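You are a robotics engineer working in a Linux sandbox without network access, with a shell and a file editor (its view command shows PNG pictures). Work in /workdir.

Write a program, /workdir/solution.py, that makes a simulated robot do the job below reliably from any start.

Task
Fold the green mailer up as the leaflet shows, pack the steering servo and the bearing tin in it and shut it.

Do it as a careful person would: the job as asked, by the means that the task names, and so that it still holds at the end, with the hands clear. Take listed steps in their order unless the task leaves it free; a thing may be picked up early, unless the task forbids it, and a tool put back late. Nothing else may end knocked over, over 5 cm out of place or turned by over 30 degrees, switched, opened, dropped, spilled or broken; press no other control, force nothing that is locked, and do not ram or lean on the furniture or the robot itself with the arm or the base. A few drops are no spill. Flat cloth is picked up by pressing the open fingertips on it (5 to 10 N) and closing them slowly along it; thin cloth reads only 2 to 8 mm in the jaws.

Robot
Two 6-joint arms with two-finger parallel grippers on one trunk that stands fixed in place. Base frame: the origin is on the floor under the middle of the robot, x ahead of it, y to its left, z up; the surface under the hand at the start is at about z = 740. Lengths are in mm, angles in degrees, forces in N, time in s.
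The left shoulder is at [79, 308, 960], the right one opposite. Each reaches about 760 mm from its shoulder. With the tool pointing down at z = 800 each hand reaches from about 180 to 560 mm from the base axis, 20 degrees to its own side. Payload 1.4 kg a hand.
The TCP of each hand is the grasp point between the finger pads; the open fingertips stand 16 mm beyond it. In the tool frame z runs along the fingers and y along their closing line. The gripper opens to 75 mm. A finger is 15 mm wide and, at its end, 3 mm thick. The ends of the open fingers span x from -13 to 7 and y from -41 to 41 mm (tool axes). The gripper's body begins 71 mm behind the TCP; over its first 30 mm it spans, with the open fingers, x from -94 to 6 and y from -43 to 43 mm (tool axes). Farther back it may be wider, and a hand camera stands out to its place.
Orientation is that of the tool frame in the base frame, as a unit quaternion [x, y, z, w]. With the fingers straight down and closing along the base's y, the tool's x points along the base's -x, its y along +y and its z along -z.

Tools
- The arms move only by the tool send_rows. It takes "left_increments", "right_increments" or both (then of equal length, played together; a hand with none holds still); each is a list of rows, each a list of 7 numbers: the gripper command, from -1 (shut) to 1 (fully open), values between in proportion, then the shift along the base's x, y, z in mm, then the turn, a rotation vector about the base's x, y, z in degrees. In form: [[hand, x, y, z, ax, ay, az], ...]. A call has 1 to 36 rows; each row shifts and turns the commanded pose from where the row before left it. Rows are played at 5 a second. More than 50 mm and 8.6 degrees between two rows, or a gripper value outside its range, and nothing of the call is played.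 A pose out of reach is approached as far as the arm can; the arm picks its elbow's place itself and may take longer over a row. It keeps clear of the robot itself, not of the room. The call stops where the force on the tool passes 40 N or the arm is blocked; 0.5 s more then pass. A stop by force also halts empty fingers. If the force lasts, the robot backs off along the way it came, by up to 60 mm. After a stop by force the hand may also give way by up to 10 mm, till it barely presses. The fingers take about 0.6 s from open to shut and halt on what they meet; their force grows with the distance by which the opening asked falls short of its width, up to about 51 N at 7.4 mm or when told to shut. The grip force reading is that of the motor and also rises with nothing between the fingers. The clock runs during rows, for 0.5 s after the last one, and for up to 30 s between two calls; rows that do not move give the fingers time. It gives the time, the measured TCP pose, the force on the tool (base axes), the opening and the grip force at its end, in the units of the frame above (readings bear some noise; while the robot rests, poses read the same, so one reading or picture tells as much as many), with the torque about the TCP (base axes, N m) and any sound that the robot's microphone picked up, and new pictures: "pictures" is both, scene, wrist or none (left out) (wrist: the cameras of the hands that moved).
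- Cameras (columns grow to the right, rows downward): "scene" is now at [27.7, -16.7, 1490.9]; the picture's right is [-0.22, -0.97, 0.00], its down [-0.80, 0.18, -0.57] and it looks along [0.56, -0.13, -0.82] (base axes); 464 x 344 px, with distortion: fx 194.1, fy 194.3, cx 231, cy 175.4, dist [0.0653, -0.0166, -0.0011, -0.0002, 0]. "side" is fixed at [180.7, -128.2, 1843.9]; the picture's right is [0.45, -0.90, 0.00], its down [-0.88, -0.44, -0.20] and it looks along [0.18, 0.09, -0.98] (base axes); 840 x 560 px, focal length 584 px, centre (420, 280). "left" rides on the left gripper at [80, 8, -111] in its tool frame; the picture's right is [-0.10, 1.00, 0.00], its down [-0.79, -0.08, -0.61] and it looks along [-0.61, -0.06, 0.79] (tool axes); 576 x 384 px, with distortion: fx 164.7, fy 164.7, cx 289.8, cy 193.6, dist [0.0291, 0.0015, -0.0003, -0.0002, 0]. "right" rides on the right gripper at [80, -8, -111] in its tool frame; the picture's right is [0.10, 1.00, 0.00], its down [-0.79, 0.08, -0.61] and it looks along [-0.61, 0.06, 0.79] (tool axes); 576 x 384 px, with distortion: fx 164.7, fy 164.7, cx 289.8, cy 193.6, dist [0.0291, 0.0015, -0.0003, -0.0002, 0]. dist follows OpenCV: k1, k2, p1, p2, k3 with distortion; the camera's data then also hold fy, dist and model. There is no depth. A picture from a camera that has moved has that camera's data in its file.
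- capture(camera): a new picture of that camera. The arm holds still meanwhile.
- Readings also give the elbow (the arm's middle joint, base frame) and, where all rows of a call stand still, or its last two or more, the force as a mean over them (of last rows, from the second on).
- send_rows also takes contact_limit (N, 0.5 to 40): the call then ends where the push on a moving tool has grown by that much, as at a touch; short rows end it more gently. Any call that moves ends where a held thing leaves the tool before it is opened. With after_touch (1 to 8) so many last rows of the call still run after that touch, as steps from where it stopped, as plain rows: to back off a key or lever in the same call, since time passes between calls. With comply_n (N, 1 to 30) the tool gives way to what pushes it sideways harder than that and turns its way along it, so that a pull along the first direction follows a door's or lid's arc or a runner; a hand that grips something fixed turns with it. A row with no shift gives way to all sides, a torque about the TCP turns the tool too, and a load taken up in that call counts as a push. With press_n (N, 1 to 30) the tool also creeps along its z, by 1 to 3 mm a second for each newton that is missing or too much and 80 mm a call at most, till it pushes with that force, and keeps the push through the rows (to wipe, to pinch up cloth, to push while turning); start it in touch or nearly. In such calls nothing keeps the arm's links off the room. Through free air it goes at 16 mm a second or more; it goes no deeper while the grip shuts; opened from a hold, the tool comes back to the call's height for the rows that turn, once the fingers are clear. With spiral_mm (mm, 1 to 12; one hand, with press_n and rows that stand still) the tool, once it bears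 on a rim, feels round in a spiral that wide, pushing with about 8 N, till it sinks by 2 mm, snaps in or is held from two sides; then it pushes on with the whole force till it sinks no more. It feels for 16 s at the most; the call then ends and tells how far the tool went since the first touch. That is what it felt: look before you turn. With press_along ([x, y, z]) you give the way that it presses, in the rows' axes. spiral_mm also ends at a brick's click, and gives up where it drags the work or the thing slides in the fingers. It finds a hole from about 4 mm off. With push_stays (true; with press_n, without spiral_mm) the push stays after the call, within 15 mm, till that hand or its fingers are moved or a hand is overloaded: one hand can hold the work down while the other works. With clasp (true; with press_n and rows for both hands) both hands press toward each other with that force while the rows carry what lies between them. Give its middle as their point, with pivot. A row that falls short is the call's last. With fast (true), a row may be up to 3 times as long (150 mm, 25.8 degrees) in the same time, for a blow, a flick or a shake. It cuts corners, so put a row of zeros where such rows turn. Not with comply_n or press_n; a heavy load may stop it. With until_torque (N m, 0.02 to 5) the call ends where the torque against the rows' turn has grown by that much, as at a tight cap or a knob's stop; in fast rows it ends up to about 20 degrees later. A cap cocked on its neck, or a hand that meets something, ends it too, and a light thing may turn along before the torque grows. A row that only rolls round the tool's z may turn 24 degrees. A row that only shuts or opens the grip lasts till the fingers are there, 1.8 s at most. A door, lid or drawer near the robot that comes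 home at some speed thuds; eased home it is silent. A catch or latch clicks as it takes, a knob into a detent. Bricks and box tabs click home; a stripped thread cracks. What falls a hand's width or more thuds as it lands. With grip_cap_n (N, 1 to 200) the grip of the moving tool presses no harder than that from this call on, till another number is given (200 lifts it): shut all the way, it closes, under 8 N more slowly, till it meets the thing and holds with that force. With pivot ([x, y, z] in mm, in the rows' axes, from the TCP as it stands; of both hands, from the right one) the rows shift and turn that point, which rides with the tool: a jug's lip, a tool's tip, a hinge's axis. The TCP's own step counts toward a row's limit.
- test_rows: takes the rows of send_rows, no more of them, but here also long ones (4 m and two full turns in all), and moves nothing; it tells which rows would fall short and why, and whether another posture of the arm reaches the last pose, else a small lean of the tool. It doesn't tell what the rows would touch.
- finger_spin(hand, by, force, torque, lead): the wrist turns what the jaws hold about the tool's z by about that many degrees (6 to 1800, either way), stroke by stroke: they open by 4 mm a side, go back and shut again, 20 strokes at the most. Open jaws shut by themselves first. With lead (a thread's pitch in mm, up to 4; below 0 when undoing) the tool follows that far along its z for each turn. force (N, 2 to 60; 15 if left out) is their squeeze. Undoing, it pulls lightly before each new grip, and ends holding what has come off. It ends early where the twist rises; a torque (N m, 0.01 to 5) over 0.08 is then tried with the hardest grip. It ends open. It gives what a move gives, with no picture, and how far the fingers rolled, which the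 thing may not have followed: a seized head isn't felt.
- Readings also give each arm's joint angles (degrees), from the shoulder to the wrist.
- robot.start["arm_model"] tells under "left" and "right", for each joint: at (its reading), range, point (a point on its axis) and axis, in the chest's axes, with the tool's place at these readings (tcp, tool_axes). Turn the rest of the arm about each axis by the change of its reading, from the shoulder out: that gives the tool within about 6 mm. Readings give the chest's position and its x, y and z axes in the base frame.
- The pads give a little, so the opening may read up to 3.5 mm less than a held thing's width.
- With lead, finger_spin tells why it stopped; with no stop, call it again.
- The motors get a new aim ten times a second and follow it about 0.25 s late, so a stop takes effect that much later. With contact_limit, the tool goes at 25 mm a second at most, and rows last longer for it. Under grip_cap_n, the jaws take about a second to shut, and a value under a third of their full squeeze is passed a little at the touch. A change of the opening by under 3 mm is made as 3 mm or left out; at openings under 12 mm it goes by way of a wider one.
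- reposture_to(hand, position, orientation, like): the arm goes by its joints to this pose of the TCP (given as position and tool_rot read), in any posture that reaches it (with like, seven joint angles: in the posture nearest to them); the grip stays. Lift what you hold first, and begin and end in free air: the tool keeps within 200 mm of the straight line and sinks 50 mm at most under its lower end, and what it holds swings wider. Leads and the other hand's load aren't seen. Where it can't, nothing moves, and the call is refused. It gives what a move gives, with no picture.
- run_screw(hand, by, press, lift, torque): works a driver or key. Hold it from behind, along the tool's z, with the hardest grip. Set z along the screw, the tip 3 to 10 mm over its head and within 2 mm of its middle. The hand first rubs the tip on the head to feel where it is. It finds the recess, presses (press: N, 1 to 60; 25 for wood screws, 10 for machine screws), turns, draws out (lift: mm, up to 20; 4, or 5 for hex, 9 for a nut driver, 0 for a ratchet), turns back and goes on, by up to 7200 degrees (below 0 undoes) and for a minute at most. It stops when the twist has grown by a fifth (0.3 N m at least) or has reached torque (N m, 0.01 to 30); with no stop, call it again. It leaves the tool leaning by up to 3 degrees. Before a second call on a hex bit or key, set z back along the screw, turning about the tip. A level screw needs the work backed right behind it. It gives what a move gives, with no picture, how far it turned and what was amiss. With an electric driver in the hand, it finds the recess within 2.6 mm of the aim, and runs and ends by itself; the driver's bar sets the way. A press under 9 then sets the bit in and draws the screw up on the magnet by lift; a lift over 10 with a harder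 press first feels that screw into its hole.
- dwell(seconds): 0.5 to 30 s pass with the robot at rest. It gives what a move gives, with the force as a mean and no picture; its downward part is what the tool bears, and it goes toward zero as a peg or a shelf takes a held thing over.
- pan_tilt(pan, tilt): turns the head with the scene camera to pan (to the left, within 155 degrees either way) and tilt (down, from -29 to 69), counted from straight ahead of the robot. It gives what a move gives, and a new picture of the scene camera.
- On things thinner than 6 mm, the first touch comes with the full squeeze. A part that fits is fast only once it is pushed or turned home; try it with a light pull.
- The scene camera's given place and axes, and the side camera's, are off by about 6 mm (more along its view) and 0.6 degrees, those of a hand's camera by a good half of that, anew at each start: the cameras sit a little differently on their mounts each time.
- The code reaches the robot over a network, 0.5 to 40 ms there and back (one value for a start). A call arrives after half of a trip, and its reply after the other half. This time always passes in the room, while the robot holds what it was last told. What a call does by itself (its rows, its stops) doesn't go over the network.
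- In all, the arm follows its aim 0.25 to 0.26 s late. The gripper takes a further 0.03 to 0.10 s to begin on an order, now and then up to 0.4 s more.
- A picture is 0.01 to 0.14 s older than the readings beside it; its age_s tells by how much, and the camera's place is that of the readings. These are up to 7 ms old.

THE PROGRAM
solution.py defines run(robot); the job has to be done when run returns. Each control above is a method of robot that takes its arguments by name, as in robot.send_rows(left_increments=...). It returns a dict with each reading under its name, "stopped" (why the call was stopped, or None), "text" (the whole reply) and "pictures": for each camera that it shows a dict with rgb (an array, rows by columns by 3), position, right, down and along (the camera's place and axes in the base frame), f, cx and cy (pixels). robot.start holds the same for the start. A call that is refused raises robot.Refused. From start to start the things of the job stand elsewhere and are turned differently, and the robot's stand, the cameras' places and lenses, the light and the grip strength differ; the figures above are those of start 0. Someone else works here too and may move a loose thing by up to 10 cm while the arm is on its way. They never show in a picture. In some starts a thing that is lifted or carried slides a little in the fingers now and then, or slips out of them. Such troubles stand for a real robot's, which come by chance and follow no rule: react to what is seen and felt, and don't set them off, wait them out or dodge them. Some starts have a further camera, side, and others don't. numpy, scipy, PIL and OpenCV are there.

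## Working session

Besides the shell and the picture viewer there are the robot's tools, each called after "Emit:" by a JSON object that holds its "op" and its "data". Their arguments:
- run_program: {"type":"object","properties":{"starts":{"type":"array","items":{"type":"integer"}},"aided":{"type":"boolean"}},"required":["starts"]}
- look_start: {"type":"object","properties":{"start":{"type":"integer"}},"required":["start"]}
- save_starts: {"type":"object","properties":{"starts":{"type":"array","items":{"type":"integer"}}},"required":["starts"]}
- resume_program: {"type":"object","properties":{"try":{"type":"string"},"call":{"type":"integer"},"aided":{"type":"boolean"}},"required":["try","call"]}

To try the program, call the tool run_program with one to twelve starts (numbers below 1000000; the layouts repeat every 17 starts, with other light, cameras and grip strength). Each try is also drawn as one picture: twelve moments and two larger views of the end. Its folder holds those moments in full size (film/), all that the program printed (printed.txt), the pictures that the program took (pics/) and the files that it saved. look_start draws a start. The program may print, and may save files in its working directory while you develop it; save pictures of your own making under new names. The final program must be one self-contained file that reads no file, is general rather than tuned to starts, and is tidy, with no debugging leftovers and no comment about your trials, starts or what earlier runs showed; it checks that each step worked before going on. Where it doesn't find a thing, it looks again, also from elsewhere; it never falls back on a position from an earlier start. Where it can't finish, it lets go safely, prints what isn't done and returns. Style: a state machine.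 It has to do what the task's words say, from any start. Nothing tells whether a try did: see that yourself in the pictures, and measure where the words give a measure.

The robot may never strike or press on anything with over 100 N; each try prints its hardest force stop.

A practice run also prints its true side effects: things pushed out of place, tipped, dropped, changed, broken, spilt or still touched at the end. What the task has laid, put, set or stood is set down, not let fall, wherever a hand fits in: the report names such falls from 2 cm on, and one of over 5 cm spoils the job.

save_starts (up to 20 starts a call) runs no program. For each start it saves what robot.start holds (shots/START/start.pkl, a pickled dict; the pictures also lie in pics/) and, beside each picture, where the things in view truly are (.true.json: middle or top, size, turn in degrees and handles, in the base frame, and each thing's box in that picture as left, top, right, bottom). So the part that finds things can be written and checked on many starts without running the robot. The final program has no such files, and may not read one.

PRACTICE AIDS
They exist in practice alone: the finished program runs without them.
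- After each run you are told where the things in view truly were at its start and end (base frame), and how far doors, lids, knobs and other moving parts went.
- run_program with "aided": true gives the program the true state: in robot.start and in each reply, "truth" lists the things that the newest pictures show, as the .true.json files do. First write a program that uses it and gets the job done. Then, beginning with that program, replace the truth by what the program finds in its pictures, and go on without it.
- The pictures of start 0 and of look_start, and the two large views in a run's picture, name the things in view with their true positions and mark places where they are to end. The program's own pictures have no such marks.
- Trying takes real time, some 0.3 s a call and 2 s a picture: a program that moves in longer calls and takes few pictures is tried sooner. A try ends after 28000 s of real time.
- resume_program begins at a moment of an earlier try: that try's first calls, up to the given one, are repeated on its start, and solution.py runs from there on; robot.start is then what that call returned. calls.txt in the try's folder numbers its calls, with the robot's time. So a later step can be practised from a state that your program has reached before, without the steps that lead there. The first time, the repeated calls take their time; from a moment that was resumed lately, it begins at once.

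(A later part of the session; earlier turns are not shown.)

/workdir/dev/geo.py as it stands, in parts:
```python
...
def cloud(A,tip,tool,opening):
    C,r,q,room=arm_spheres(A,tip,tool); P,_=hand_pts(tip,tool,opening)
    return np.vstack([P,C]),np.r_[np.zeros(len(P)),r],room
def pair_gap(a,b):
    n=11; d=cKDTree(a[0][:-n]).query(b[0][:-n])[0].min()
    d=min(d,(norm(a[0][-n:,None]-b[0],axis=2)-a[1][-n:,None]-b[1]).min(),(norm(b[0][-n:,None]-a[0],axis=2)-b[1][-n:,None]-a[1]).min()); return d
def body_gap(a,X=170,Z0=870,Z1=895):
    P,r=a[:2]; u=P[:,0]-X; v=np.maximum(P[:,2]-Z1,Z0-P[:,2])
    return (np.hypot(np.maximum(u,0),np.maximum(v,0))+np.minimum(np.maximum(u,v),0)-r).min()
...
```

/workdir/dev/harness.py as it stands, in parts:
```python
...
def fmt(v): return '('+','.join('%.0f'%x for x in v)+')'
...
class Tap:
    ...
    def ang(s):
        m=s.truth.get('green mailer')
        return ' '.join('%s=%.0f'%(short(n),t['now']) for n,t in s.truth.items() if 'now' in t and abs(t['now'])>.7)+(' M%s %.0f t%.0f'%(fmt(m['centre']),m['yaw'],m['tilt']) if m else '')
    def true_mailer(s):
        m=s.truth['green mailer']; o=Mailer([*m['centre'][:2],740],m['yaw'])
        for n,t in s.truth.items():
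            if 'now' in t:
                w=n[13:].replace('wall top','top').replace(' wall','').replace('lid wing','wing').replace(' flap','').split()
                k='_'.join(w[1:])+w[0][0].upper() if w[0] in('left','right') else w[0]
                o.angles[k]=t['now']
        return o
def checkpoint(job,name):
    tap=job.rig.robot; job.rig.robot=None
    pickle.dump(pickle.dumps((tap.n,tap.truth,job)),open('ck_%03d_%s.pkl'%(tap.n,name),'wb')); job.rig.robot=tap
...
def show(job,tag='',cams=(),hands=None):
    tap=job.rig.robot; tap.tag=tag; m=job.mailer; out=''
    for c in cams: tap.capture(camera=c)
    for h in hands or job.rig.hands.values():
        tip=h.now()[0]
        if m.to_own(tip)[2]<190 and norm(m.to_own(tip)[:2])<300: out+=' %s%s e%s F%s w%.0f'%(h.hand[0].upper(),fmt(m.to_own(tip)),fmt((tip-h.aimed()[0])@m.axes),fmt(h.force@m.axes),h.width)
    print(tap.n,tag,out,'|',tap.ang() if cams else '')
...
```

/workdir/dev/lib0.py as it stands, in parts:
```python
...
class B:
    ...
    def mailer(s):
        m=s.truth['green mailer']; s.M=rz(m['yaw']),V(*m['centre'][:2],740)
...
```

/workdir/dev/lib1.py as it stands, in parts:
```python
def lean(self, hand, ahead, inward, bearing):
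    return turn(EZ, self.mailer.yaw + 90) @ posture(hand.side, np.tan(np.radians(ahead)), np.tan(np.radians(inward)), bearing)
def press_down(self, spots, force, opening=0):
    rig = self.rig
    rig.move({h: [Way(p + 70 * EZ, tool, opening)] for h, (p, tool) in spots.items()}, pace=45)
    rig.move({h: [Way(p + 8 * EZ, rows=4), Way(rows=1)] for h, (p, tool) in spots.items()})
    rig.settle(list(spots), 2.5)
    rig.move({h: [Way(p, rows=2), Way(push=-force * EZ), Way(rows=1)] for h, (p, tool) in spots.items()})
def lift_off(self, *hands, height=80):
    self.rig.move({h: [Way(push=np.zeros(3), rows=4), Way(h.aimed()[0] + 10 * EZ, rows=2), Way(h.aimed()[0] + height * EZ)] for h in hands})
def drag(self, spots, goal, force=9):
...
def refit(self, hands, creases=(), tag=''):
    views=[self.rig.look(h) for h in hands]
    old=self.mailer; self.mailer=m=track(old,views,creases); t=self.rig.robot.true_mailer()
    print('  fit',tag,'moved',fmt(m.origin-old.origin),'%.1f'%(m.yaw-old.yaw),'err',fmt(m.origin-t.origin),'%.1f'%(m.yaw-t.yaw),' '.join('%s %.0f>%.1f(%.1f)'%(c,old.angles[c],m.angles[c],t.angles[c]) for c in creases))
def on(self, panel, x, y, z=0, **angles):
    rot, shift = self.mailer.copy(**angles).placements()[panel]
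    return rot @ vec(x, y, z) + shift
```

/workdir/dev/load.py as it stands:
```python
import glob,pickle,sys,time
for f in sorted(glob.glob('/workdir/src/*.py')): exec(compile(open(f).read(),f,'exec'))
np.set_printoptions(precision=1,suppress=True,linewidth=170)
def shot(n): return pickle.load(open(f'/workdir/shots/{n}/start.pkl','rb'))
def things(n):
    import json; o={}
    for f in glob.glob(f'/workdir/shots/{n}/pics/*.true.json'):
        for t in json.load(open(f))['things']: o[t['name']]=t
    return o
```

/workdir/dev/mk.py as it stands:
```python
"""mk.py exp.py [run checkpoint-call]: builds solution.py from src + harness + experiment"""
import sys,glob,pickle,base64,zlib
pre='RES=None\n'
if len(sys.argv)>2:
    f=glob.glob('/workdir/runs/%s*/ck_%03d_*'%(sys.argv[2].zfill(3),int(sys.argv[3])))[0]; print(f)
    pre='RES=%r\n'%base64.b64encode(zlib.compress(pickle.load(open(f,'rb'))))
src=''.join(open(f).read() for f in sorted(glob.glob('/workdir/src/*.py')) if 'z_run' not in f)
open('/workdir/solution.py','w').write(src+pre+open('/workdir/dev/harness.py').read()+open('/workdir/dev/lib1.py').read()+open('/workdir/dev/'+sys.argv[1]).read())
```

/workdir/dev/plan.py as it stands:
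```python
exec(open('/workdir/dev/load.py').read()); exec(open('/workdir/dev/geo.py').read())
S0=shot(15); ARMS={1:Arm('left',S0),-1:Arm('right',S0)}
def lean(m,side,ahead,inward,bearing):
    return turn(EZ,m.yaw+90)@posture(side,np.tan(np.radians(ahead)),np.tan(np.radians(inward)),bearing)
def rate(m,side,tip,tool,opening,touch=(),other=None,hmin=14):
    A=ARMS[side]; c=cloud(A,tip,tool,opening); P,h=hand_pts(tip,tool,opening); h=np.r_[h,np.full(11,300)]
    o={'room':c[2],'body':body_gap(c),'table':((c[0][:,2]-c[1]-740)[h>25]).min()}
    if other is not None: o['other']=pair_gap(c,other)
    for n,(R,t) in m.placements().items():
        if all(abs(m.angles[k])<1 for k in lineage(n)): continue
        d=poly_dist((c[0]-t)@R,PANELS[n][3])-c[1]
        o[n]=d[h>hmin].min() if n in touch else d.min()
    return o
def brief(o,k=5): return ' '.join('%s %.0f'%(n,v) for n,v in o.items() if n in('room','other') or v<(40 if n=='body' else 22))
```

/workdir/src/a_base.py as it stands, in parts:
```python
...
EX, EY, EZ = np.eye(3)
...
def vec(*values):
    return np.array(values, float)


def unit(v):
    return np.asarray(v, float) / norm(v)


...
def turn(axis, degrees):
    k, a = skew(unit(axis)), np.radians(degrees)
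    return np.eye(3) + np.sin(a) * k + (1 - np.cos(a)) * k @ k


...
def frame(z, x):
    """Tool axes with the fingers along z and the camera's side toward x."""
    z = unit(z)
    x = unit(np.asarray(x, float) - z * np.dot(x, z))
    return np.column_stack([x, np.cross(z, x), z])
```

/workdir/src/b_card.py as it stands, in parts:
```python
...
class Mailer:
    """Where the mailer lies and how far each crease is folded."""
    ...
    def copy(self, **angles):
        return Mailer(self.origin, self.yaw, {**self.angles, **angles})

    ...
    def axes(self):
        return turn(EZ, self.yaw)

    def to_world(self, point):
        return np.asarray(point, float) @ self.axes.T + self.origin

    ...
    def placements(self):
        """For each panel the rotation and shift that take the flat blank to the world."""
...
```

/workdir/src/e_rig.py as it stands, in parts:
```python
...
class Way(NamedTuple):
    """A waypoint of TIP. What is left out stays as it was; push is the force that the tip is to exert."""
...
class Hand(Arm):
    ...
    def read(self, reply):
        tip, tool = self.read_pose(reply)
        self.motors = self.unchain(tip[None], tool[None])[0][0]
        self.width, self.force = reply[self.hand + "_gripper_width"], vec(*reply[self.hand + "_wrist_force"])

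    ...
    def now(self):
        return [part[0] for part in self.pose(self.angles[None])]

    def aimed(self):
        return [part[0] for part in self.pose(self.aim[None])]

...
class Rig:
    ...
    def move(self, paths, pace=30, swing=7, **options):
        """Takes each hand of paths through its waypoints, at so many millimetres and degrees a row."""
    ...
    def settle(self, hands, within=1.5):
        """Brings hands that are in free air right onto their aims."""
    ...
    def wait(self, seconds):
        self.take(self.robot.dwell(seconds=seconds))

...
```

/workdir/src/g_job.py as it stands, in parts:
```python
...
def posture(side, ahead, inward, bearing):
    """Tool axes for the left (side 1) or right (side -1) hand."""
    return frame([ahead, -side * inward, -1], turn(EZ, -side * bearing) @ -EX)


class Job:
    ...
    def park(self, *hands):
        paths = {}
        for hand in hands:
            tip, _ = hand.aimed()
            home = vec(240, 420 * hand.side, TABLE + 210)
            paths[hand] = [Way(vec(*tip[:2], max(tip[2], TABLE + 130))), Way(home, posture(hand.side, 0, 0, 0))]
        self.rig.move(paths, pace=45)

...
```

View /workdir/tmp/a.png

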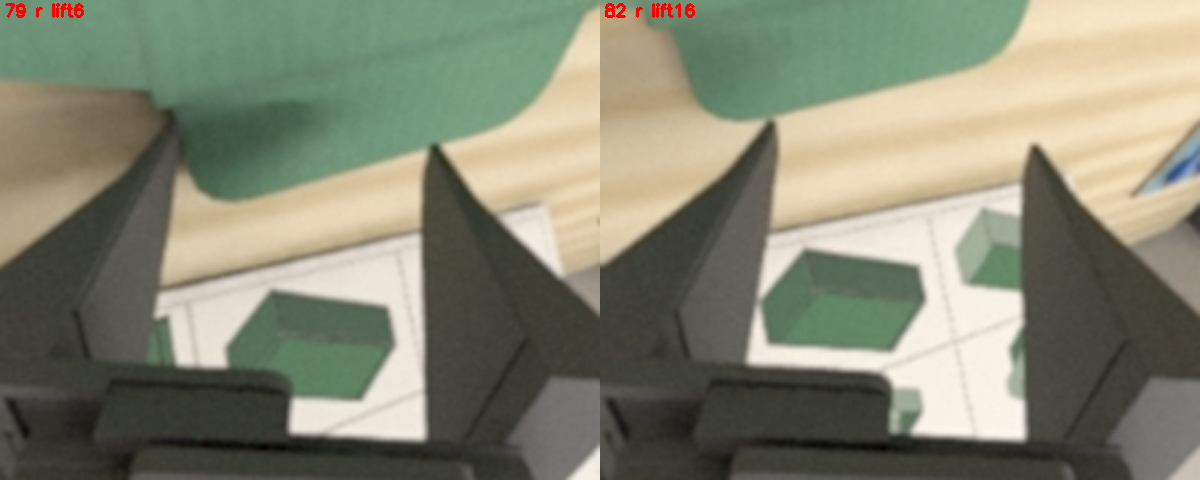

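```bash
cd /workdir
cat > dev/x6.py <<'E'
def experiment(job):
    rig=job.rig; L,R=job.left,job.right; tap=rig.robot
    z=job.mailer.origin[2]; m=job.mailer
    for N in (14,6,10):
        m=job.mailer; goal=Mailer([330,10,z],max(-120,m.yaw-30))
        mid=(-90-(m.yaw+goal.yaw)/2)+(goal.yaw-m.yaw)/2*0
        drag(job,{h:(m.origin+turn(EZ,(m.yaw-goal.yaw)/2)@vec(0,100*h.side,3),posture(h.side,.1,.5,20)) for h in (L,R)},goal,N)
        t=tap.true_mailer(); job.mailer=Mailer(t.origin+vec(-7,4,.4),t.yaw); print('goal',goal.origin,goal.yaw,'got',job.mailer.origin,t.yaw)
        refit(job,[L,R])
    m=job.mailer; job.park(R)
    press_down(job,{L:(m.to_world([-20,15,3]),lean(job,L,0,30,30))},30); show(job,'hold',['left'])
    checkpoint(job,'held')
    for tilt,H in((25,5),(10,5),(0,5),(40,5),(25,7),(10,3)):
        m=job.mailer
        tool=lean(job,R,0,tilt,0); d=-m.axes[:,0]
        f=tool[:,1]*np.sign(tool[:,1]@d)*37.5
        p=m.to_world([74.5,238,0])+f
        rig.move({R:[Way(p+40*EZ-12*d,tool,75)]}); rig.move({R:[Way(p+8*EZ-12*d,rows=4),Way(rows=1)]}); rig.settle([R]); print('tilt',tilt,'H',H)
        rig.move({R:[Way(p-12*d,rows=2),Way(push=vec(0,0,-3)),Way(p,push=vec(0,0,-3)+d,rows=4),Way(push=H*d-2*EZ,rows=3),Way(rows=1)]}); show(job,'edge',['right'],[R]); p0=R.now()[0]
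        def rep(t):
            tap.capture(camera='right'); tm=tap.true_mailer(); r,s=tm.placements()['tuck']; dp=(R.now()[0]-p0)@m.axes
            print('   ',t,'tip',dp,'edge z %.1f'%((r@vec(74.5,238,0)+s)[2]-740),'F',fmt(R.force@m.axes),tap.ang())
        for a0,a1 in((0,4),(4,10)):
            rig.move({R:[Way(on(job,'tuck',74.5,238,0,back=a)+f,push=H*d+1.5*EZ,rows=1) for a in np.linspace(a0,a1,4)[1:]]}); rep(a1)
        rig.wait(3); rep('wait')
        rig.move({R:[Way(p+5*EZ,rows=3),Way(push=0*d,rows=2),Way(p-20*d+10*EZ,rows=2),Way(p-20*d+50*EZ)]})
        refit(job,[R])
E
python3 dev/mk.py x6.py 12 40
```

```text
/workdir/runs/012_start15/ck_040_cal.pkl
```

Emit:
{"op": "resume_program", "data": {"try": "012_start15", "call": 40, "aided": true}}

```text
start 15: the program ran to its end; ended at 73 s after 6 calls; force stops 0; side effects: px mailer right side is still touched; px mailer left side is still touched; picture: runs/017_start15/film.png
truly, at the start (base frame, mm): green mailer middle [364.0, -44.0, 741.0], turned -73.0 degrees; steering servo middle [481.0, 223.0, 750.0], turned -75.0 degrees; green mailer inside top [367.0, -43.0, 743.0], turned -73.0 degrees; bearing tin middle [467.0, -410.0, 748.0], turned -74.0 degrees; green mailer left outer wall middle [328.0, 71.0, 741.0], turned to -0.0 degrees (shut 90.0, open 0.0); green mailer left wall top middle [318.0, 102.0, 741.0], turned to 0.0 degrees (shut 90.0, open 0.0); green mailer left inner wall middle [308.0, 133.0, 741.0], turned to 0.0 degrees (shut 90.0, open 0.0); green mailer left back ear middle [409.0, 86.0, 741.0], turned to 0.0 degrees (shut 90.0, open 0.0); green mailer left front ear middle [252.0, 37.0, 741.0], turned to -0.0 degrees (shut 90.0, open 0.0);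 green mailer back wall middle [443.0, -19.0, 741.0], turned to -0.0 degrees (shut 90.0, open 0.0); green mailer front wall middle [284.0, -69.0, 741.0], turned to 0.0 degrees (shut 90.0, open 0.0); green mailer left lid wing middle [492.0, 102.0, 741.0], turned to 0.0 degrees (shut 90.0, open 0.0); green mailer lid middle [521.0, 5.0, 741.0], turned to -0.0 degrees (shut 90.0, open 0.0); green mailer right outer wall middle [400.0, -159.0, 741.0], turned to -0.0 degrees (shut 90.0, open 0.0); green mailer right back ear middle [475.0, -126.0, 741.0], turned to 0.0 degrees (shut 90.0, open 0.0); green mailer right front ear middle [318.0, -175.0, 741.0], turned to -0.0 degrees (shut 90.0, open 0.0)
truly, at the end (base frame, mm): green mailer middle [340.0, -15.0, 742.0], turned -90.0 degrees; steering servo middle [481.0, 223.0, 750.0], turned -75.0 degrees; green mailer inside top [344.0, -15.0, 743.0], turned -90.0 degrees; bearing tin middle [467.0, -410.0, 748.0], turned -74.0 degrees; green mailer left outer wall middle [340.0, 105.0, 741.0], turned to -0.0 degrees (shut 90.0, open 0.0); green mailer right outer wall middle [341.0, -136.0, 741.0], turned to -0.0 degrees (shut 90.0, open 0.0); green mailer left wall top middle [340.0, 138.0, 742.0], turned to 1.2 degrees (shut 90.0, open 0.0); green mailer right wall top middle [341.0, -169.0, 742.0], turned to 0.5 degrees (shut 90.0, open 0.0); green mailer right front ear middle [258.0, -127.0, 742.0], turned to 0.1 degrees (shut 90.0, open 0.0); green mailer left inner wall middle [340.0, 170.0, 742.0], turned to 0.0 degrees (shut 90.0, open 0.0); green mailer left back ear middle [423.0, 96.0, 742.0], turned to 0.1 degrees (shut 90.0, open 0.0); green mailer right inner wall middle [341.0, -201.0, 742.0], turned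 to -0.0 degrees (shut 90.0, open 0.0); green mailer left front ear middle [258.0, 96.0, 742.0], turned to 0.2 degrees (shut 90.0, open 0.0); green mailer right back ear middle [423.0, -127.0, 742.0], turned to 0.1 degrees (shut 90.0, open 0.0); green mailer front wall middle [257.0, -15.0, 742.0], turned to 0.1 degrees (shut 90.0, open 0.0); green mailer back wall middle [424.0, -15.0, 742.0], turned to 0.0 degrees (shut 90.0, open 0.0)
truly, parts that move: green mailer left outer wall turns from 90 (shut) to 0 (open) degrees: -0 at the start, -0 to -0 on the way, -0 at the end; green mailer left wall top turns from 90 (shut) to 0 (open) degrees: 0 at the start, 0 to 1.2 on the way, 1.2 at the end; green mailer left inner wall turns from 90 (shut) to 0 (open) degrees: 0 at the start, 0 to 0 on the way, 0 at the end; green mailer left back ear turns from 90 (shut) to 0 (open) degrees: 0 at the start, 0 to 0.1 on the way, 0.1 at the end; green mailer left front ear turns from 90 (shut) to 0 (open) degrees: -0 at the start, -0 to 0.2 on the way, 0.2 at the end; green mailer back wall turns from 90 (shut) to 0 (open) degrees: -0 at the start, -0 to -0 on the way, 0 at the end; green mailer front wall turns from 90 (shut) to 0 (open) degrees: 0 at the start, 0 to 0.1 on the way, 0.1 at the end; green mailer left lid wing turns from 90 (shut) to 0 (open) degrees: 0 at the start, 0 to 0 on the way, 0 at the end
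Traceback (most recent call last):
  File "solution.py", line 726, in run
    experiment(job)
    ~~~~~~~~~~^^^^^
  File "solution.py", line 766, in experiment
    drag(job,{h:(m.origin+turn(EZ,(m.yaw-goal.yaw)/2)@vec(0,100*h.side,3),posture(h.side,.1,.5,20)) for h in (L,R)},goal,N)
    ~~~~^^^^^^^^^^^^^^^^^^^^^^^^^^^^^^^^^^^^^^^^^^^^^^^^^^^^^^^^^^^^^^^^^^^^^^^^^^^^^^^^^^^^^^^^^^^^^^^^^^^^^^^^^^^^^^^^^^^
  File "solution.py", line 749, in drag
    self.rig.move(paths)
    ~~~~~~~~~~~~~^^^^^^^
  File "solution.py", line 563, in move
    self.take(self.robot.send_rows(**parts, **options))
    ~~~~~~~~~^^^^^^^^^^^^^^^^^^^^^^^^^^^^^^^^^^^^^^^^^^
  File "solution.py", line 550, in take
    raise Trouble(reply["stopped"] or short[0])
<run_path>.Trouble: row 8 (row 8: the arm would meet the robot's body; short by 4.0 mm and 0.0 degrees)
```

```bash
cd /workdir && sed -i 's/posture(h.side,.1,.5,20)/posture(h.side,0,.45,70)/' dev/x6.py && python3 dev/mk.py x6.py 12 40
```

```text
/workdir/runs/012_start15/ck_040_cal.pkl
```

Emit:
{"op": "resume_program", "data": {"try": "012_start15", "call": 40, "aided": true}}

```text
start 15: the program ran to its end; ended at 174 s after 93 calls; force stops 1, the hardest at 40 N; side effects: px mailer is still touched; picture: runs/018_start15/film.png
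truly, at the start (base frame, mm): green mailer middle [364.0, -44.0, 741.0], turned -73.0 degrees; steering servo middle [481.0, 223.0, 750.0], turned -75.0 degrees; green mailer inside top [367.0, -43.0, 743.0], turned -73.0 degrees; bearing tin middle [467.0, -410.0, 748.0], turned -74.0 degrees; green mailer left outer wall middle [328.0, 71.0, 741.0], turned to -0.0 degrees (shut 90.0, open 0.0); green mailer left wall top middle [318.0, 102.0, 741.0], turned to 0.0 degrees (shut 90.0, open 0.0); green mailer left inner wall middle [308.0, 133.0, 741.0], turned to 0.0 degrees (shut 90.0, open 0.0); green mailer left back ear middle [409.0, 86.0, 741.0], turned to 0.0 degrees (shut 90.0, open 0.0); green mailer left front ear middle [252.0, 37.0, 741.0], turned to -0.0 degrees (shut 90.0, open 0.0); green mailer back wall middle [443.0, -19.0, 741.0], turned to -0.0 degrees (shut 90.0, open 0.0); green mailer front wall middle [284.0, -69.0, 741.0], turned to 0.0 degrees (shut 90.0, open 0.0); green mailer left lid wing middle [492.0, 102.0, 741.0], turned to 0.0 degrees (shut 90.0, open 0.0); green mailer lid middle [521.0, 5.0, 741.0], turned to -0.0 degrees (shut 90.0, open 0.0); green mailer right outer wall middle [400.0, -159.0, 741.0], turned to -0.0 degrees (shut 90.0, open 0.0); green mailer right back ear middle [475.0, -126.0, 741.0], turned to 0.0 degrees (shut 90.0, open 0.0); green mailer right front ear middle [318.0, -175.0, 741.0], turned to -0.0 degrees (shut 90.0, open 0.0)
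truly, at the end (base frame, mm): green mailer middle [337.0, 4.0, 741.0], turned -116.0 degrees; steering servo middle [481.0, 223.0, 750.0], turned -75.0 degrees; green mailer inside top [341.0, 2.0, 743.0], turned -116.0 degrees; bearing tin middle [467.0, -410.0, 748.0], turned -74.0 degrees; green mailer tuck flap middle [556.0, -102.0, 742.0], turned to 0.0 degrees (shut 90.0, open 0.0); green mailer back wall middle [412.0, -33.0, 742.0], turned to 0.1 degrees (shut 90.0, open 0.0); green mailer right lid wing middle [443.0, -159.0, 742.0], turned to 0.1 degrees (shut 90.0, open 0.0); green mailer left outer wall middle [389.0, 112.0, 742.0], turned to 0.2 degrees (shut 90.0, open 0.0); green mailer lid middle [486.0, -68.0, 742.0], turned to -0.1 degrees (shut 90.0, open 0.0); green mailer front wall middle [262.0, 40.0, 742.0], turned to 0.2 degrees (shut 90.0, open 0.0); green mailer left back ear middle [459.0, 68.0, 742.0], turned to 0.2 degrees (shut 90.0, open 0.0); green mailer left wall top middle [403.0, 142.0, 742.0], turned to 0.6 degrees (shut 90.0, open 0.0); green mailer left front ear middle [311.0, 139.0, 742.0], turned to 0.1 degrees (shut 90.0, open 0.0); green mailer right outer wall middle [285.0, -105.0, 742.0], turned to 0.1 degrees (shut 90.0, open 0.0); green mailer right back ear middle [363.0, -132.0, 742.0], turned to 0.2 degrees (shut 90.0, open 0.0); green mailer left inner wall middle [417.0, 171.0, 742.0], turned to -0.0 degrees (shut 90.0, open 0.0)
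truly, parts that move: green mailer left outer wall turns from 90 (shut) to 0 (open) degrees: -0 at the start, -0.1 to 0.2 on the way, 0.2 at the end; green mailer left wall top turns from 90 (shut) to 0 (open) degrees: 0 at the start, 0 to 0.9 on the way, 0.6 at the end; green mailer left inner wall turns from 90 (shut) to 0 (open) degrees: 0 at the start, 0 to 0 on the way, -0 at the end; green mailer left back ear turns from 90 (shut) to 0 (open) degrees: 0 at the start, 0 to 0.2 on the way, 0.2 at the end; green mailer left front ear turns from 90 (shut) to 0 (open) degrees: -0 at the start, -0 to 0.1 on the way, 0.1 at the end; green mailer back wall turns from 90 (shut) to 0 (open) degrees: -0 at the start, -0 to 6.6 on the way, 0.1 at the end; green mailer front wall turns from 90 (shut) to 0 (open) degrees: 0 at the start, 0 to 0.2 on the way, 0.2 at the end; green mailer left lid wing turns from 90 (shut) to 0 (open) degrees: 0 at the start, 0 to 0.1 on the way, 0.1 at the end
-0.2 
57 dragged  L(-108,5,5) e(1,-6,2) F(0,-6,6) w0 R(89,-8,5) e(-1,7,2) F(-1,6,5) w0 |  M(339,3,741) -110 t0
goal [330.   10.  740.4] -120.0 got [332.    7.  740.4] -110.0
  fit  moved (1,1,0) 0.3 err (-6,5,0) 0.3 
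66 dragged  L(-97,-33,5) e(0,-4,2) F(3,-8,12) w0 R(96,21,4) e(-1,-0,1) F(-1,6,11) w0 |  M(338,4,741) -117 t0
goal [330.   10.  740.4] -120.0 got [331.    8.  740.4] -117.0
  fit  moved (0,0,0) 0.5 err (-7,4,0) 0.5 
75 hold  L(-17,9,1) e(3,-6,-2) F(-2,1,30) w0 |  M(338,4,741) -117 t0
tilt 25 H 5
84 edge  R(38,235,14) e(-2,-3,-1) F(5,-5,3) w75 |  M(338,4,741) -117 t0
    4 tip [-2.7  0.  10.8] edge z 1.1 F (1,-1,-2)  M(338,4,741) -117 t0
    10 tip [-19.9   6.6  42. ] edge z 1.1 F (-1,1,-2)  M(338,4,741) -117 t0
    wait tip [-20.    5.4  42.9] edge z 1.1 F (-1,-0,-2)  M(338,4,741) -117 t0
  fit  moved (-0,-1,0) 0.5 err (-7,4,0) 0.9 
tilt 10 H 5
101 edge  R(36,235,5) e(-2,-3,-1) F(9,-7,2) w75 |  M(338,4,741) -117 t0
    4 tip [-0.1  0.4  9.1] edge z 9.4 F (2,1,-3) back=2 lid=1 M(338,4,741) -117 t0
    10 tip [ 0.  -1.3 29.1] edge z 30.1 F (2,1,-3) back=6 lid=4 M(338,4,741) -116 t0
    wait tip [-0.1 -1.5 29.9] edge z 30.7 F (2,1,-3) back=7 lid=4 M(338,4,741) -116 t0
  fit  moved (2,2,0) -0.0 err (-5,6,0) -0.1 
tilt 0 H 5
118 edge  R(13,232,6) e(-24,-6,6) F(6,-6,1) w75 |  M(338,4,741) -116 t0
    4 tip [-11.5   8.8  18.4] edge z 0.0 F (-6,6,-1)  M(338,4,741) -116 t0
    10 tip [-10.    6.7  40. ] edge z 0.0 F (1,-0,-2)  M(338,4,741) -116 t0
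    wait tip [-9.   4.9 40.7] edge z 0.0 F (2,-1,-1)  M(338,4,741) -116 t0
  fit  moved (2,-0,0) -0.1 err (-3,5,0) -0.2 
tilt 40 H 5
Traceback (most recent call last):
  File "solution.py", line 726, in run
    experiment(job)
    ~~~~~~~~~~^^^^^
  File "solution.py", line 778, in experiment
    rig.move({R:[Way(p-12*d,rows=2),Way(push=vec(0,0,-3)),Way(p,push=vec(0,0,-3)+d,rows=4),Way(push=H*d-2*EZ,rows=3),Way(rows=1)]}); show(job,'edge',['right'],[R]); p0=R.now()[0]
    ~~~~~~~~^^^^^^^^^^^^^^^^^^^^^^^^^^^^^^^^^^^^^^^^^^^^^^^^^^^^^^^^^^^^^^^^^^^^^^^^^^^^^^^^^^^^^^^^^^^^^^^^^^^^^^^^^^^^^^^^^^^^^^^
  File "solution.py", line 563, in move
    self.take(self.robot.send_rows(**parts, **options))
    ~~~~~~~~~^^^^^^^^^^^^^^^^^^^^^^^^^^^^^^^^^^^^^^^^^^
  File "solution.py", line 550, in take
    raise Trouble(reply["stopped"] or short[0])
<run_path>.Trouble: stopped in row 11 (left hand): the force on the tool passed its limit at 40 N (the readings are from after the stop); the commanded pose is now the measured one
```

```bash
cd /workdir
cat > dev/x7.py <<'E'
def experiment(job):
    rig=job.rig; L,R=job.left,job.right; tap=rig.robot; m=job.mailer
    lift_off(job,L,height=40)
    press_down(job,{L:(m.to_world([-25,5,3]),lean(job,L,25,25,60))},22); show(job,'hold',['left'])
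    n=unit([0.332,0.943,0]); e=vec(97,204.3,0)
    def pose(a,tilt,out=0,up=0):
        rot,shift=m.copy(back=a).placements()['wingR']
        d=-m.axes@n
        tool=frame(d*np.sin(np.radians(tilt))-EZ*np.cos(np.radians(tilt)),m.axes@np.cross(n,EZ))
        f=tool[:,1]*np.sign(tool[:,1]@d)*37.5
        return rot@(e+out*n)+shift+f+up*EZ,tool,-rot@n,rot[:,2]
    def rep(t):
        tap.capture(camera='right'); tm=tap.true_mailer(); r,s=tm.placements()['wingR']; tip,tool=R.now()
        c=tip-tool[:,1]*np.sign(tool[:,1]@(-m.axes@n))*37.5-vec(-7,4,.4)
        print('   ',t,'finger on wing',(c-s)@r-e,'e',fmt((tip-R.aimed()[0])@m.axes),'F',fmt(R.force@m.axes),tap.ang())
    p,tool,d,_=pose(0,10,10); H=5.5
    rig.move({R:[Way(p+60*EZ,tool,75)]}); rig.move({R:[Way(p+8*EZ,rows=4),Way(rows=1)]}); rig.settle([R]); rep('above')
    rig.move({R:[Way(p,rows=2),Way(push=vec(0,0,-3)),Way(p+10*d,push=vec(0,0,-3)+d,rows=4),Way(push=H*d-2*EZ,rows=3),Way(rows=1)]}); rep('edge')
    def arc(a0,a1,k):
        ws=[]
        for a in np.linspace(a0,a1,k+1)[1:]:
            p,tool,d,t=pose(a,np.interp(a,[30,85],[10,30])); ws.append(Way(p,tool,push=H*d+t*np.interp(a,[0,10,20,30],[.5,1,1,.8]),rows=1))
        rig.move({R:ws}); rep(a1)
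    for a0,a1,k in((0,5,3),(5,15,4),(15,25,4),(25,45,6),(45,65,6),(65,85,6)): arc(a0,a1,k)
    tap.capture(camera='scene'); rig.wait(10); arc(85,50,8)
    p=pose(45,15,25)[0]
    rig.move({R:[Way(push=0*d,rows=3),Way(p,rows=3),Way(p+m.axes@vec(60,0,30))]}); rep('off')
    lift_off(job,L)
    job.mailer=m.copy(back=45); refit(job,[L,R],['back','lid']); tap.capture(camera='scene')
    checkpoint(job,'cracked')
E
python3 dev/mk.py x7.py 18 75
```

```text
/workdir/runs/018_start15/ck_075_held.pkl
```

Emit:
{"op": "resume_program", "data": {"try": "018_start15", "call": 75, "aided": true}}

```text
start 15: the program ran to its end; ended at 154 s after 37 calls; force stops 0; side effects: none; picture: runs/019_start15/film.png
truly, at the start (base frame, mm): green mailer middle [364.0, -44.0, 741.0], turned -73.0 degrees; steering servo middle [481.0, 223.0, 750.0], turned -75.0 degrees; green mailer inside top [367.0, -43.0, 743.0], turned -73.0 degrees; bearing tin middle [467.0, -410.0, 748.0], turned -74.0 degrees; green mailer left outer wall middle [328.0, 71.0, 741.0], turned to -0.0 degrees (shut 90.0, open 0.0); green mailer left wall top middle [318.0, 102.0, 741.0], turned to 0.0 degrees (shut 90.0, open 0.0); green mailer left inner wall middle [308.0, 133.0, 741.0], turned to 0.0 degrees (shut 90.0, open 0.0); green mailer left back ear middle [409.0, 86.0, 741.0], turned to 0.0 degrees (shut 90.0, open 0.0); green mailer left front ear middle [252.0, 37.0, 741.0], turned to -0.0 degrees (shut 90.0, open 0.0); green mailer back wall middle [443.0, -19.0, 741.0], turned to -0.0 degrees (shut 90.0, open 0.0); green mailer front wall middle [284.0, -69.0, 741.0], turned to 0.0 degrees (shut 90.0, open 0.0); green mailer left lid wing middle [492.0, 102.0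, 741.0], turned to 0.0 degrees (shut 90.0, open 0.0); green mailer lid middle [521.0, 5.0, 741.0], turned to -0.0 degrees (shut 90.0, open 0.0); green mailer right outer wall middle [400.0, -159.0, 741.0], turned to -0.0 degrees (shut 90.0, open 0.0); green mailer right back ear middle [475.0, -126.0, 741.0], turned to 0.0 degrees (shut 90.0, open 0.0); green mailer right front ear middle [318.0, -175.0, 741.0], turned to -0.0 degrees (shut 90.0, open 0.0)
truly, at the end (base frame, mm): green mailer middle [338.0, 4.0, 742.0], turned -117.0 degrees; steering servo middle [481.0, 223.0, 750.0], turned -75.0 degrees; green mailer inside top [342.0, 2.0, 743.0], turned -117.0 degrees; bearing tin middle [467.0, -410.0, 748.0], turned -74.0 degrees; green mailer left outer wall middle [392.0, 112.0, 742.0], turned to 0.0 degrees (shut 90.0, open 0.0); green mailer front wall middle [264.0, 41.0, 742.0], turned to 0.2 degrees (shut 90.0, open 0.0); green mailer back wall middle [413.0, -34.0, 742.0], turned to 0.8 degrees (shut 90.0, open 0.0); green mailer left front ear middle [315.0, 140.0, 742.0], turned to 0.1 degrees (shut 90.0, open 0.0); green mailer left back ear middle [462.0, 66.0, 742.0], turned to 0.2 degrees (shut 90.0, open 0.0); green mailer left wall top middle [407.0, 141.0, 742.0], turned to 0.6 degrees (shut 90.0, open 0.0); green mailer left inner wall middle [422.0, 170.0, 742.0], turned to -0.0 degrees (shut 90.0, open 0.0); green mailer right outer wall middle [284.0, -104.0, 742.0], turned to 0.0 degrees (shut 90.0, open 0.0); green mailer right lid wing middle [441.0, -161.0, 742.0], turned to 0.7 degrees (shut 90.0, open 0.0); green mailer right front ear middle [215.0, -59.0, 742.0], turned to 0.1 degrees (shut 90.0, open 0.0); green mailer right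 back ear middle [362.0, -132.0, 742.0], turned to 0.1 degrees (shut 90.0, open 0.0); green mailer lid middle [486.0, -70.0, 742.0], turned to -0.9 degrees (shut 90.0, open 0.0)
truly, parts that move: green mailer left outer wall turns from 90 (shut) to 0 (open) degrees: -0 at the start, -0.1 to -0 on the way, 0 at the end; green mailer left wall top turns from 90 (shut) to 0 (open) degrees: 0 at the start, 0 to 0.9 on the way, 0.6 at the end; green mailer left inner wall turns from 90 (shut) to 0 (open) degrees: 0 at the start, 0 to 0 on the way, -0 at the end; green mailer left back ear turns from 90 (shut) to 0 (open) degrees: 0 at the start, 0 to 0.2 on the way, 0.2 at the end; green mailer left front ear turns from 90 (shut) to 0 (open) degrees: -0 at the start, -0 to 0.1 on the way, 0.1 at the end; green mailer back wall turns from 90 (shut) to 0 (open) degrees: -0 at the start, -0 to 14.6 on the way, 0.8 at the end; green mailer front wall turns from 90 (shut) to 0 (open) degrees: 0 at the start, 0 to 0.2 on the way, 0.2 at the end; green mailer left lid wing turns from 90 (shut) to 0 (open) degrees: 0 at the start, 0 to 0.1 on the way, 0.1 at the end
82 hold  L(-24,5,2) e(1,0,-1) F(-2,-3,27) w0 |  M(338,4,741) -117 t0
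    above finger on wing [2.6 9.1 8.1] e (-0,0,0) F (-3,2,-0)  M(338,4,741) -117 t0
    edge finger on wing [-4.8  2.7 -0.5] e (-3,2,-1) F (-1,7,1)  M(338,4,741) -117 t0
    5 finger on wing [-4.8  2.3 -0.2] e (-3,2,-3) F (-1,7,-2) back=3 lid=2 Rlidwing=1 M(338,4,741) -117 t0
    15 finger on wing [-4.6  2.   0.6] e (-3,3,-6) F (2,5,-2) back=8 lid=6 Rlidwing=4 M(338,4,741) -117 t0
    25 finger on wing [-4.7  2.1  0.6] e (-3,3,-6) F (-3,8,-0) back=15 lid=12 Rlidwing=4 M(338,4,741) -117 t0
    45 finger on wing [ -2.6 -65.1  95.7] e (-3,-22,-8) F (-0,-0,-2) back=1 lid=-1 Rlidwing=1 M(338,4,741) -117 t0
    65 finger on wing [ -0.9 -96.8 125.7] e (-2,-11,-9) F (-4,5,1) back=1 lid=-1 Rlidwing=1 M(338,4,741) -117 t0
    85 finger on wing [  -1.3 -135.1  137.7] e (-3,0,-12) F (-4,4,-0) back=1 lid=-1 Rlidwing=1 M(338,4,741) -117 t0
    50 finger on wing [ -4.5 -68.3 107.4] e (-5,-16,-5) F (4,-4,-0) back=1 lid=-1 M(338,4,741) -117 t0
    off finger on wing [ 70.8 -26.2 149. ] e (2,-0,-1) F (-2,4,1) back=1 lid=-1 M(338,4,741) -117 t0
  fit  moved (0,1,0) -0.1 err (-6,5,0) 0.3 back 45>0.4(0.8) lid 0>-0.5(-0.9)
```

```bash
cd /workdir && cat > dev/x8.py <<'E'
def experiment(job):
    rig=job.rig; L,R=job.left,job.right; tap=rig.robot; m=job.mailer
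    lift_off(job,L,height=40)
    press_down(job,{L:(m.to_world([-25,35,3]),lean(job,L,25,25,60))},23); show(job,'hold',['left'])
    n=EX; e=vec(74.5,234,0)
    def pose(a,tilt,out=0,up=0):
        rot,shift=m.copy(back=a).placements()['tuck']
        d=-rot@n; t=rot[:,2]
        tool=frame(d*np.sin(np.radians(tilt))-t*np.cos(np.radians(tilt)),-rot[:,1])
        f=tool[:,1]*np.sign(tool[:,1]@d)*37.5
        return rot@(e+out*n)+shift+f+up*EZ,tool,d,t
    def rep(t):
        tap.capture(camera='right'); tm=tap.true_mailer(); r,s=tm.placements()['tuck']; tip,tool=R.now()
        c=tip-tool[:,1]*np.sign(tool[:,1]@(-m.axes@n))*37.5-vec(-7,4,.4)
        print('   ',t,'finger on tuck',(c-s)@r-e,'e',fmt((tip-R.aimed()[0])@m.axes),'F',fmt(R.force@m.axes),tap.ang())
    p,tool,d,_=pose(0,10,10); H=7
    rig.move({R:[Way(p+60*EZ,tool,75)]}); rig.move({R:[Way(p+8*EZ,rows=4),Way(rows=1)]}); rig.settle([R]); rep('above')
    rig.move({R:[Way(p,rows=2),Way(push=vec(0,0,-3)),Way(p+10*d,push=vec(0,0,-3)+d,rows=4),Way(push=H*d-2*EZ,rows=3),Way(rows=1)],L:[Way(rows=7),Way(push=-23*EZ-H*d,rows=3)]}); rep('edge')
    def arc(a0,a1,k):
        ws=[]
        for a in np.linspace(a0,a1,k+1)[1:]:
            p,tool,d,t=pose(a,10); ws.append(Way(p,tool,push=H*d+t*np.interp(a,[0,20,28,36],[.5,2.2,2.2,1]),rows=1))
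        rig.move({R:ws}); rep(a1)
    for a0,a1,k in((0,5,3),(5,15,4),(15,22,3),(22,26,2),(26,30,2),(30,35,2),(35,45,4),(45,60,5)): arc(a0,a1,k)
    tap.capture(camera='scene'); rig.wait(10); arc(60,35,8)
    p=pose(30,10,25)[0]
    rig.move({R:[Way(push=0*d,rows=3),Way(p,rows=3),Way(p+m.axes@vec(60,0,30))],L:[Way(push=-20*EZ,rows=3)]}); rep('off')
    lift_off(job,L)
    job.mailer=m.copy(back=28); refit(job,[L,R],['back','lid']); tap.capture(camera='scene')
    checkpoint(job,'cracked')
E
python3 dev/mk.py x8.py 18 75
```

```text
/workdir/runs/018_start15/ck_075_held.pkl
```

Emit:
{"op": "resume_program", "data": {"try": "018_start15", "call": 75, "aided": true}}

```text
start 15: the program ran to its end; ended at 155 s after 42 calls; force stops 0; side effects: none; picture: runs/020_start15/film.png
truly, at the start (base frame, mm): green mailer middle [364.0, -44.0, 741.0], turned -73.0 degrees; steering servo middle [481.0, 223.0, 750.0], turned -75.0 degrees; green mailer inside top [367.0, -43.0, 743.0], turned -73.0 degrees; bearing tin middle [467.0, -410.0, 748.0], turned -74.0 degrees; green mailer left outer wall middle [328.0, 71.0, 741.0], turned to -0.0 degrees (shut 90.0, open 0.0); green mailer left wall top middle [318.0, 102.0, 741.0], turned to 0.0 degrees (shut 90.0, open 0.0); green mailer left inner wall middle [308.0, 133.0, 741.0], turned to 0.0 degrees (shut 90.0, open 0.0); green mailer left back ear middle [409.0, 86.0, 741.0], turned to 0.0 degrees (shut 90.0, open 0.0); green mailer left front ear middle [252.0, 37.0, 741.0], turned to -0.0 degrees (shut 90.0, open 0.0); green mailer back wall middle [443.0, -19.0, 741.0], turned to -0.0 degrees (shut 90.0, open 0.0); green mailer front wall middle [284.0, -69.0, 741.0], turned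 to 0.0 degrees (shut 90.0, open 0.0); green mailer left lid wing middle [492.0, 102.0, 741.0], turned to 0.0 degrees (shut 90.0, open 0.0); green mailer lid middle [521.0, 5.0, 741.0], turned to -0.0 degrees (shut 90.0, open 0.0); green mailer right outer wall middle [400.0, -159.0, 741.0], turned to -0.0 degrees (shut 90.0, open 0.0); green mailer right back ear middle [475.0, -126.0, 741.0], turned to 0.0 degrees (shut 90.0, open 0.0); green mailer right front ear middle [318.0, -175.0, 741.0], turned to -0.0 degrees (shut 90.0, open 0.0)
truly, at the end (base frame, mm): green mailer middle [341.0, -1.0, 742.0], turned -113.0 degrees; green mailer inside top [344.0, -3.0, 743.0], turned -113.0 degrees; bearing tin middle [467.0, -410.0, 748.0], turned -74.0 degrees; green mailer back wall middle [417.0, -34.0, 741.0], turned to 0.0 degrees (shut 90.0, open 0.0); green mailer left outer wall middle [388.0, 110.0, 742.0], turned to 0.1 degrees (shut 90.0, open 0.0); green mailer left back ear middle [460.0, 69.0, 742.0], turned to 0.2 degrees (shut 90.0, open 0.0); green mailer right lid wing middle [453.0, -160.0, 742.0], turned to 0.1 degrees (shut 90.0, open 0.0); green mailer front wall middle [264.0, 32.0, 742.0], turned to 0.2 degrees (shut 90.0, open 0.0); green mailer left wall top middle [401.0, 140.0, 742.0], turned to 0.6 degrees (shut 90.0, open 0.0); green mailer left front ear middle [309.0, 134.0, 742.0], turned to 0.1 degrees (shut 90.0, open 0.0); green mailer right back ear middle [372.0, -136.0, 742.0], turned to 0.2 degrees (shut 90.0, open 0.0); green mailer lid middle [492.0, -67.0, 742.0], turned to 0.0 degrees (shut 90.0, open 0.0); green mailer left inner wall middle [414.0, 169.0, 742.0], turned to -0.0 degrees (shut 90.0, open 0.0); green mailer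 left lid wing middle [533.0, 26.0, 742.0], turned to 0.1 degrees (shut 90.0, open 0.0); green mailer right outer wall middle [293.0, -112.0, 742.0], turned to 0.3 degrees (shut 90.0, open 0.0); green mailer tuck flap middle [564.0, -97.0, 742.0], turned to 0.0 degrees (shut 90.0, open 0.0)
truly, parts that move: green mailer left outer wall turns from 90 (shut) to 0 (open) degrees: -0 at the start, -0 to 0.1 on the way, 0.1 at the end; green mailer left wall top turns from 90 (shut) to 0 (open) degrees: 0 at the start, 0 to 0.7 on the way, 0.6 at the end; green mailer left inner wall turns from 90 (shut) to 0 (open) degrees: 0 at the start, 0 to 0 on the way, -0 at the end; green mailer left back ear turns from 90 (shut) to 0 (open) degrees: 0 at the start, 0 to 0.2 on the way, 0.2 at the end; green mailer left front ear turns from 90 (shut) to 0 (open) degrees: -0 at the start, -0 to 0.1 on the way, 0.1 at the end; green mailer back wall turns from 90 (shut) to 0 (open) degrees: -0 at the start, -0 to 0.2 on the way, 0 at the end; green mailer front wall turns from 90 (shut) to 0 (open) degrees: 0 at the start, 0 to 0.2 on the way, 0.2 at the end; green mailer left lid wing turns from 90 (shut) to 0 (open) degrees: 0 at the start, 0 to 0.1 on the way, 0.1 at the end
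81 hold  L(-27,33,1) e(-2,-2,-2) F(-2,-5,32) w0 |  M(338,4,741) -117 t0
    above finger on tuck [7.3 0.4 9.3] e (-2,2,2) F (5,-6,1)  M(338,4,741) -117 t0
    edge finger on tuck [-1.1 -6.6  0.4] e (-6,-3,1) F (9,-3,2)  M(339,2,741) -115 t0
    5 finger on tuck [-19.6  -2.6  22.4] e (-31,4,10) F (-4,5,-1)  M(340,0,741) -113 t0
    15 finger on tuck [-31.7  -8.5  61.2] e (-42,2,20) F (-5,5,-0)  M(340,0,741) -113 t0
    22 finger on tuck [-33.9 -15.3  85.5] e (-43,2,23) F (-5,4,-0)  M(340,0,741) -113 t0
    26 finger on tuck [-36.3 -23.6  96.9] e (-45,-2,23) F (-3,3,-0)  M(340,0,741) -113 t0
    30 finger on tuck [-35.  -30.5 107.5] e (-43,-3,23) F (-4,3,1)  M(340,0,741) -113 t0
    35 finger on tuck [-33.9 -40.2 118. ] e (-42,-4,20) F (-4,3,-1)  M(340,0,741) -113 t0
    45 finger on tuck [-32.4 -62.1 141. ] e (-39,-6,19) F (-6,3,-0)  M(340,0,741) -113 t0
    60 finger on tuck [ -29.  -100.7  167.4] e (-34,-6,16) F (-3,2,1)  M(341,0,741) -113 t0
    35 finger on tuck [-32.6 -37.9 121.9] e (-40,-0,24) F (4,-3,0)  M(341,-1,741) -113 t0
    off finger on tuck [ 92.8 -37.2 120.5] e (-1,1,0) F (-3,2,-0)  M(341,-1,741) -113 t0
  fit  moved (3,-5,0) 3.5 err (-7,5,0) -0.0 back 28>-0.1(0.0) lid 0>-0.1(0.0)
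```

```bash
cd /workdir
cat > tmp/p1.py <<'E'
exec(open('/workdir/dev/plan.py').read())
for xc,yaw in((290,-90),(280,-75),(340,-90),(440,-90)):
  m=Mailer([xc,0,740],yaw)
  for xs in(25,60):
    for a in (0,90,150):
        mm=m.copy(front=a); r,s=mm.placements()['front']; p=r@vec(xs,-113 if a<100 else -100,0)+s
        tool=lean(m,-1,10,0,90); tip=p+tool[:,1]*np.sign(tool[:,1]@m.axes[:,1])*(37.5 if a<10 else 0)
        c=cloud(ARMS[-1],tip,tool,75 if a<10 else 0)
        best=[]
        for hx,hy in((0,35),(-30,35),(-60,35)):
          b=max((min(pair_gap(c,cloud(ARMS[1],m.to_world([hx,hy,3]),lean(m,1,ah,inw,be),0)),5*cloud(ARMS[1],m.to_world([hx,hy,3]),lean(m,1,ah,inw,be),0)[2]),ah,inw,be) for ah in(-10,0,15) for inw in(30,45) for be in(0,45,90))
          best.append('%d: %.0f %s'%(hx,b[0],b[1:]))
        print(xc,yaw,xs,a,'room %.0f body %.0f'%(c[2],body_gap(c)),best)
E
python3 tmp/p1.py
```

```text
290 -90 25 0 room 57 body -14 ['0: 41 (-10, 45, 45)', '-30: 43 (-10, 45, 45)', '-60: 65 (-10, 45, 0)']
290 -90 25 90 room 51 body 3 ['0: 55 (-10, 45, 45)', '-30: 56 (-10, 45, 45)', '-60: 70 (-10, 45, 0)']
290 -90 25 150 room 56 body 45 ['0: 6 (-10, 30, 45)', '-30: 23 (-10, 45, 0)', '-60: 28 (-10, 45, 0)']
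290 -90 60 0 room 48 body -14 ['0: 43 (-10, 45, 45)', '-30: 70 (-10, 45, 0)', '-60: 88 (-10, 45, 0)']
290 -90 60 90 room 54 body 3 ['0: 57 (-10, 45, 45)', '-30: 75 (-10, 45, 0)', '-60: 92 (-10, 45, 0)']
290 -90 60 150 room 57 body 45 ['0: 23 (-10, 45, 0)', '-30: 30 (-10, 45, 0)', '-60: 52 (-10, 45, 0)']
280 -75 25 0 room 48 body -25 ['0: 41 (-10, 45, 45)', '-30: 43 (-10, 45, 45)', '-60: 65 (-10, 45, 0)']
280 -75 25 90 room 55 body -6 ['0: 55 (-10, 45, 45)', '-30: 56 (-10, 45, 45)', '-60: 70 (-10, 45, 0)']
280 -75 25 150 room 59 body 23 ['0: 6 (-10, 30, 45)', '-30: 23 (-10, 45, 0)', '-60: 28 (-10, 45, 0)']
280 -75 60 0 room 41 body -16 ['0: 43 (-10, 45, 45)', '-30: 70 (-10, 45, 0)', '-60: 88 (-10, 45, 0)']
280 -75 60 90 room 48 body -6 ['0: 57 (-10, 45, 45)', '-30: 75 (-10, 45, 0)', '-60: 92 (-10, 45, 0)']
280 -75 60 150 room 53 body 31 ['0: 23 (-10, 45, 0)', '-30: 30 (-10, 45, 0)', '-60: 52 (-10, 45, 0)']
340 -90 25 0 room 60 body 36 ['0: 41 (-10, 45, 45)', '-30: 43 (-10, 45, 45)', '-60: 65 (-10, 45, 0)']
340 -90 25 90 room 49 body 53 ['0: 52 (-10, 45, 45)', '-30: 56 (-10, 45, 45)', '-60: 70 (-10, 45, 0)']
340 -90 25 150 room 54 body 94 ['0: 6 (-10, 30, 45)', '-30: 23 (-10, 45, 0)', '-60: 28 (-10, 45, 0)']
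340 -90 60 0 room 54 body 36 ['0: 43 (-10, 45, 45)', '-30: 70 (-10, 45, 0)', '-60: 88 (-10, 45, 0)']
340 -90 60 90 room 53 body 53 ['0: 57 (-10, 45, 45)', '-30: 75 (-10, 45, 0)', '-60: 92 (-10, 45, 0)']
340 -90 60 150 room 58 body 94 ['0: 23 (-10, 45, 0)', '-30: 30 (-10, 45, 0)', '-60: 52 (-10, 45, 0)']
440 -90 25 0 room 54 body 136 ['0: 41 (-10, 45, 45)', '-30: 43 (-10, 45, 45)', '-60: 65 (-10, 45, 0)']
440 -90 25 90 room 43 body 153 ['0: 35 (-10, 45, 45)', '-30: 56 (-10, 45, 45)', '-60: 70 (-10, 45, 0)']
440 -90 25 150 room 45 body 178 ['0: 6 (15, 45, 0)', '-30: 23 (-10, 45, 0)', '-60: 28 (-10, 45, 0)']
440 -90 60 0 room 59 body 136 ['0: 43 (-10, 45, 45)', '-30: 70 (-10, 45, 0)', '-60: 88 (-10, 45, 0)']
440 -90 60 90 room 47 body 153 ['0: 57 (-10, 45, 45)', '-30: 75 (-10, 45, 0)', '-60: 92 (-10, 45, 0)']
440 -90 60 150 room 49 body 184 ['0: 23 (-10, 45, 0)', '-30: 30 (-10, 45, 0)', '-60: 52 (-10, 45, 0)']
```

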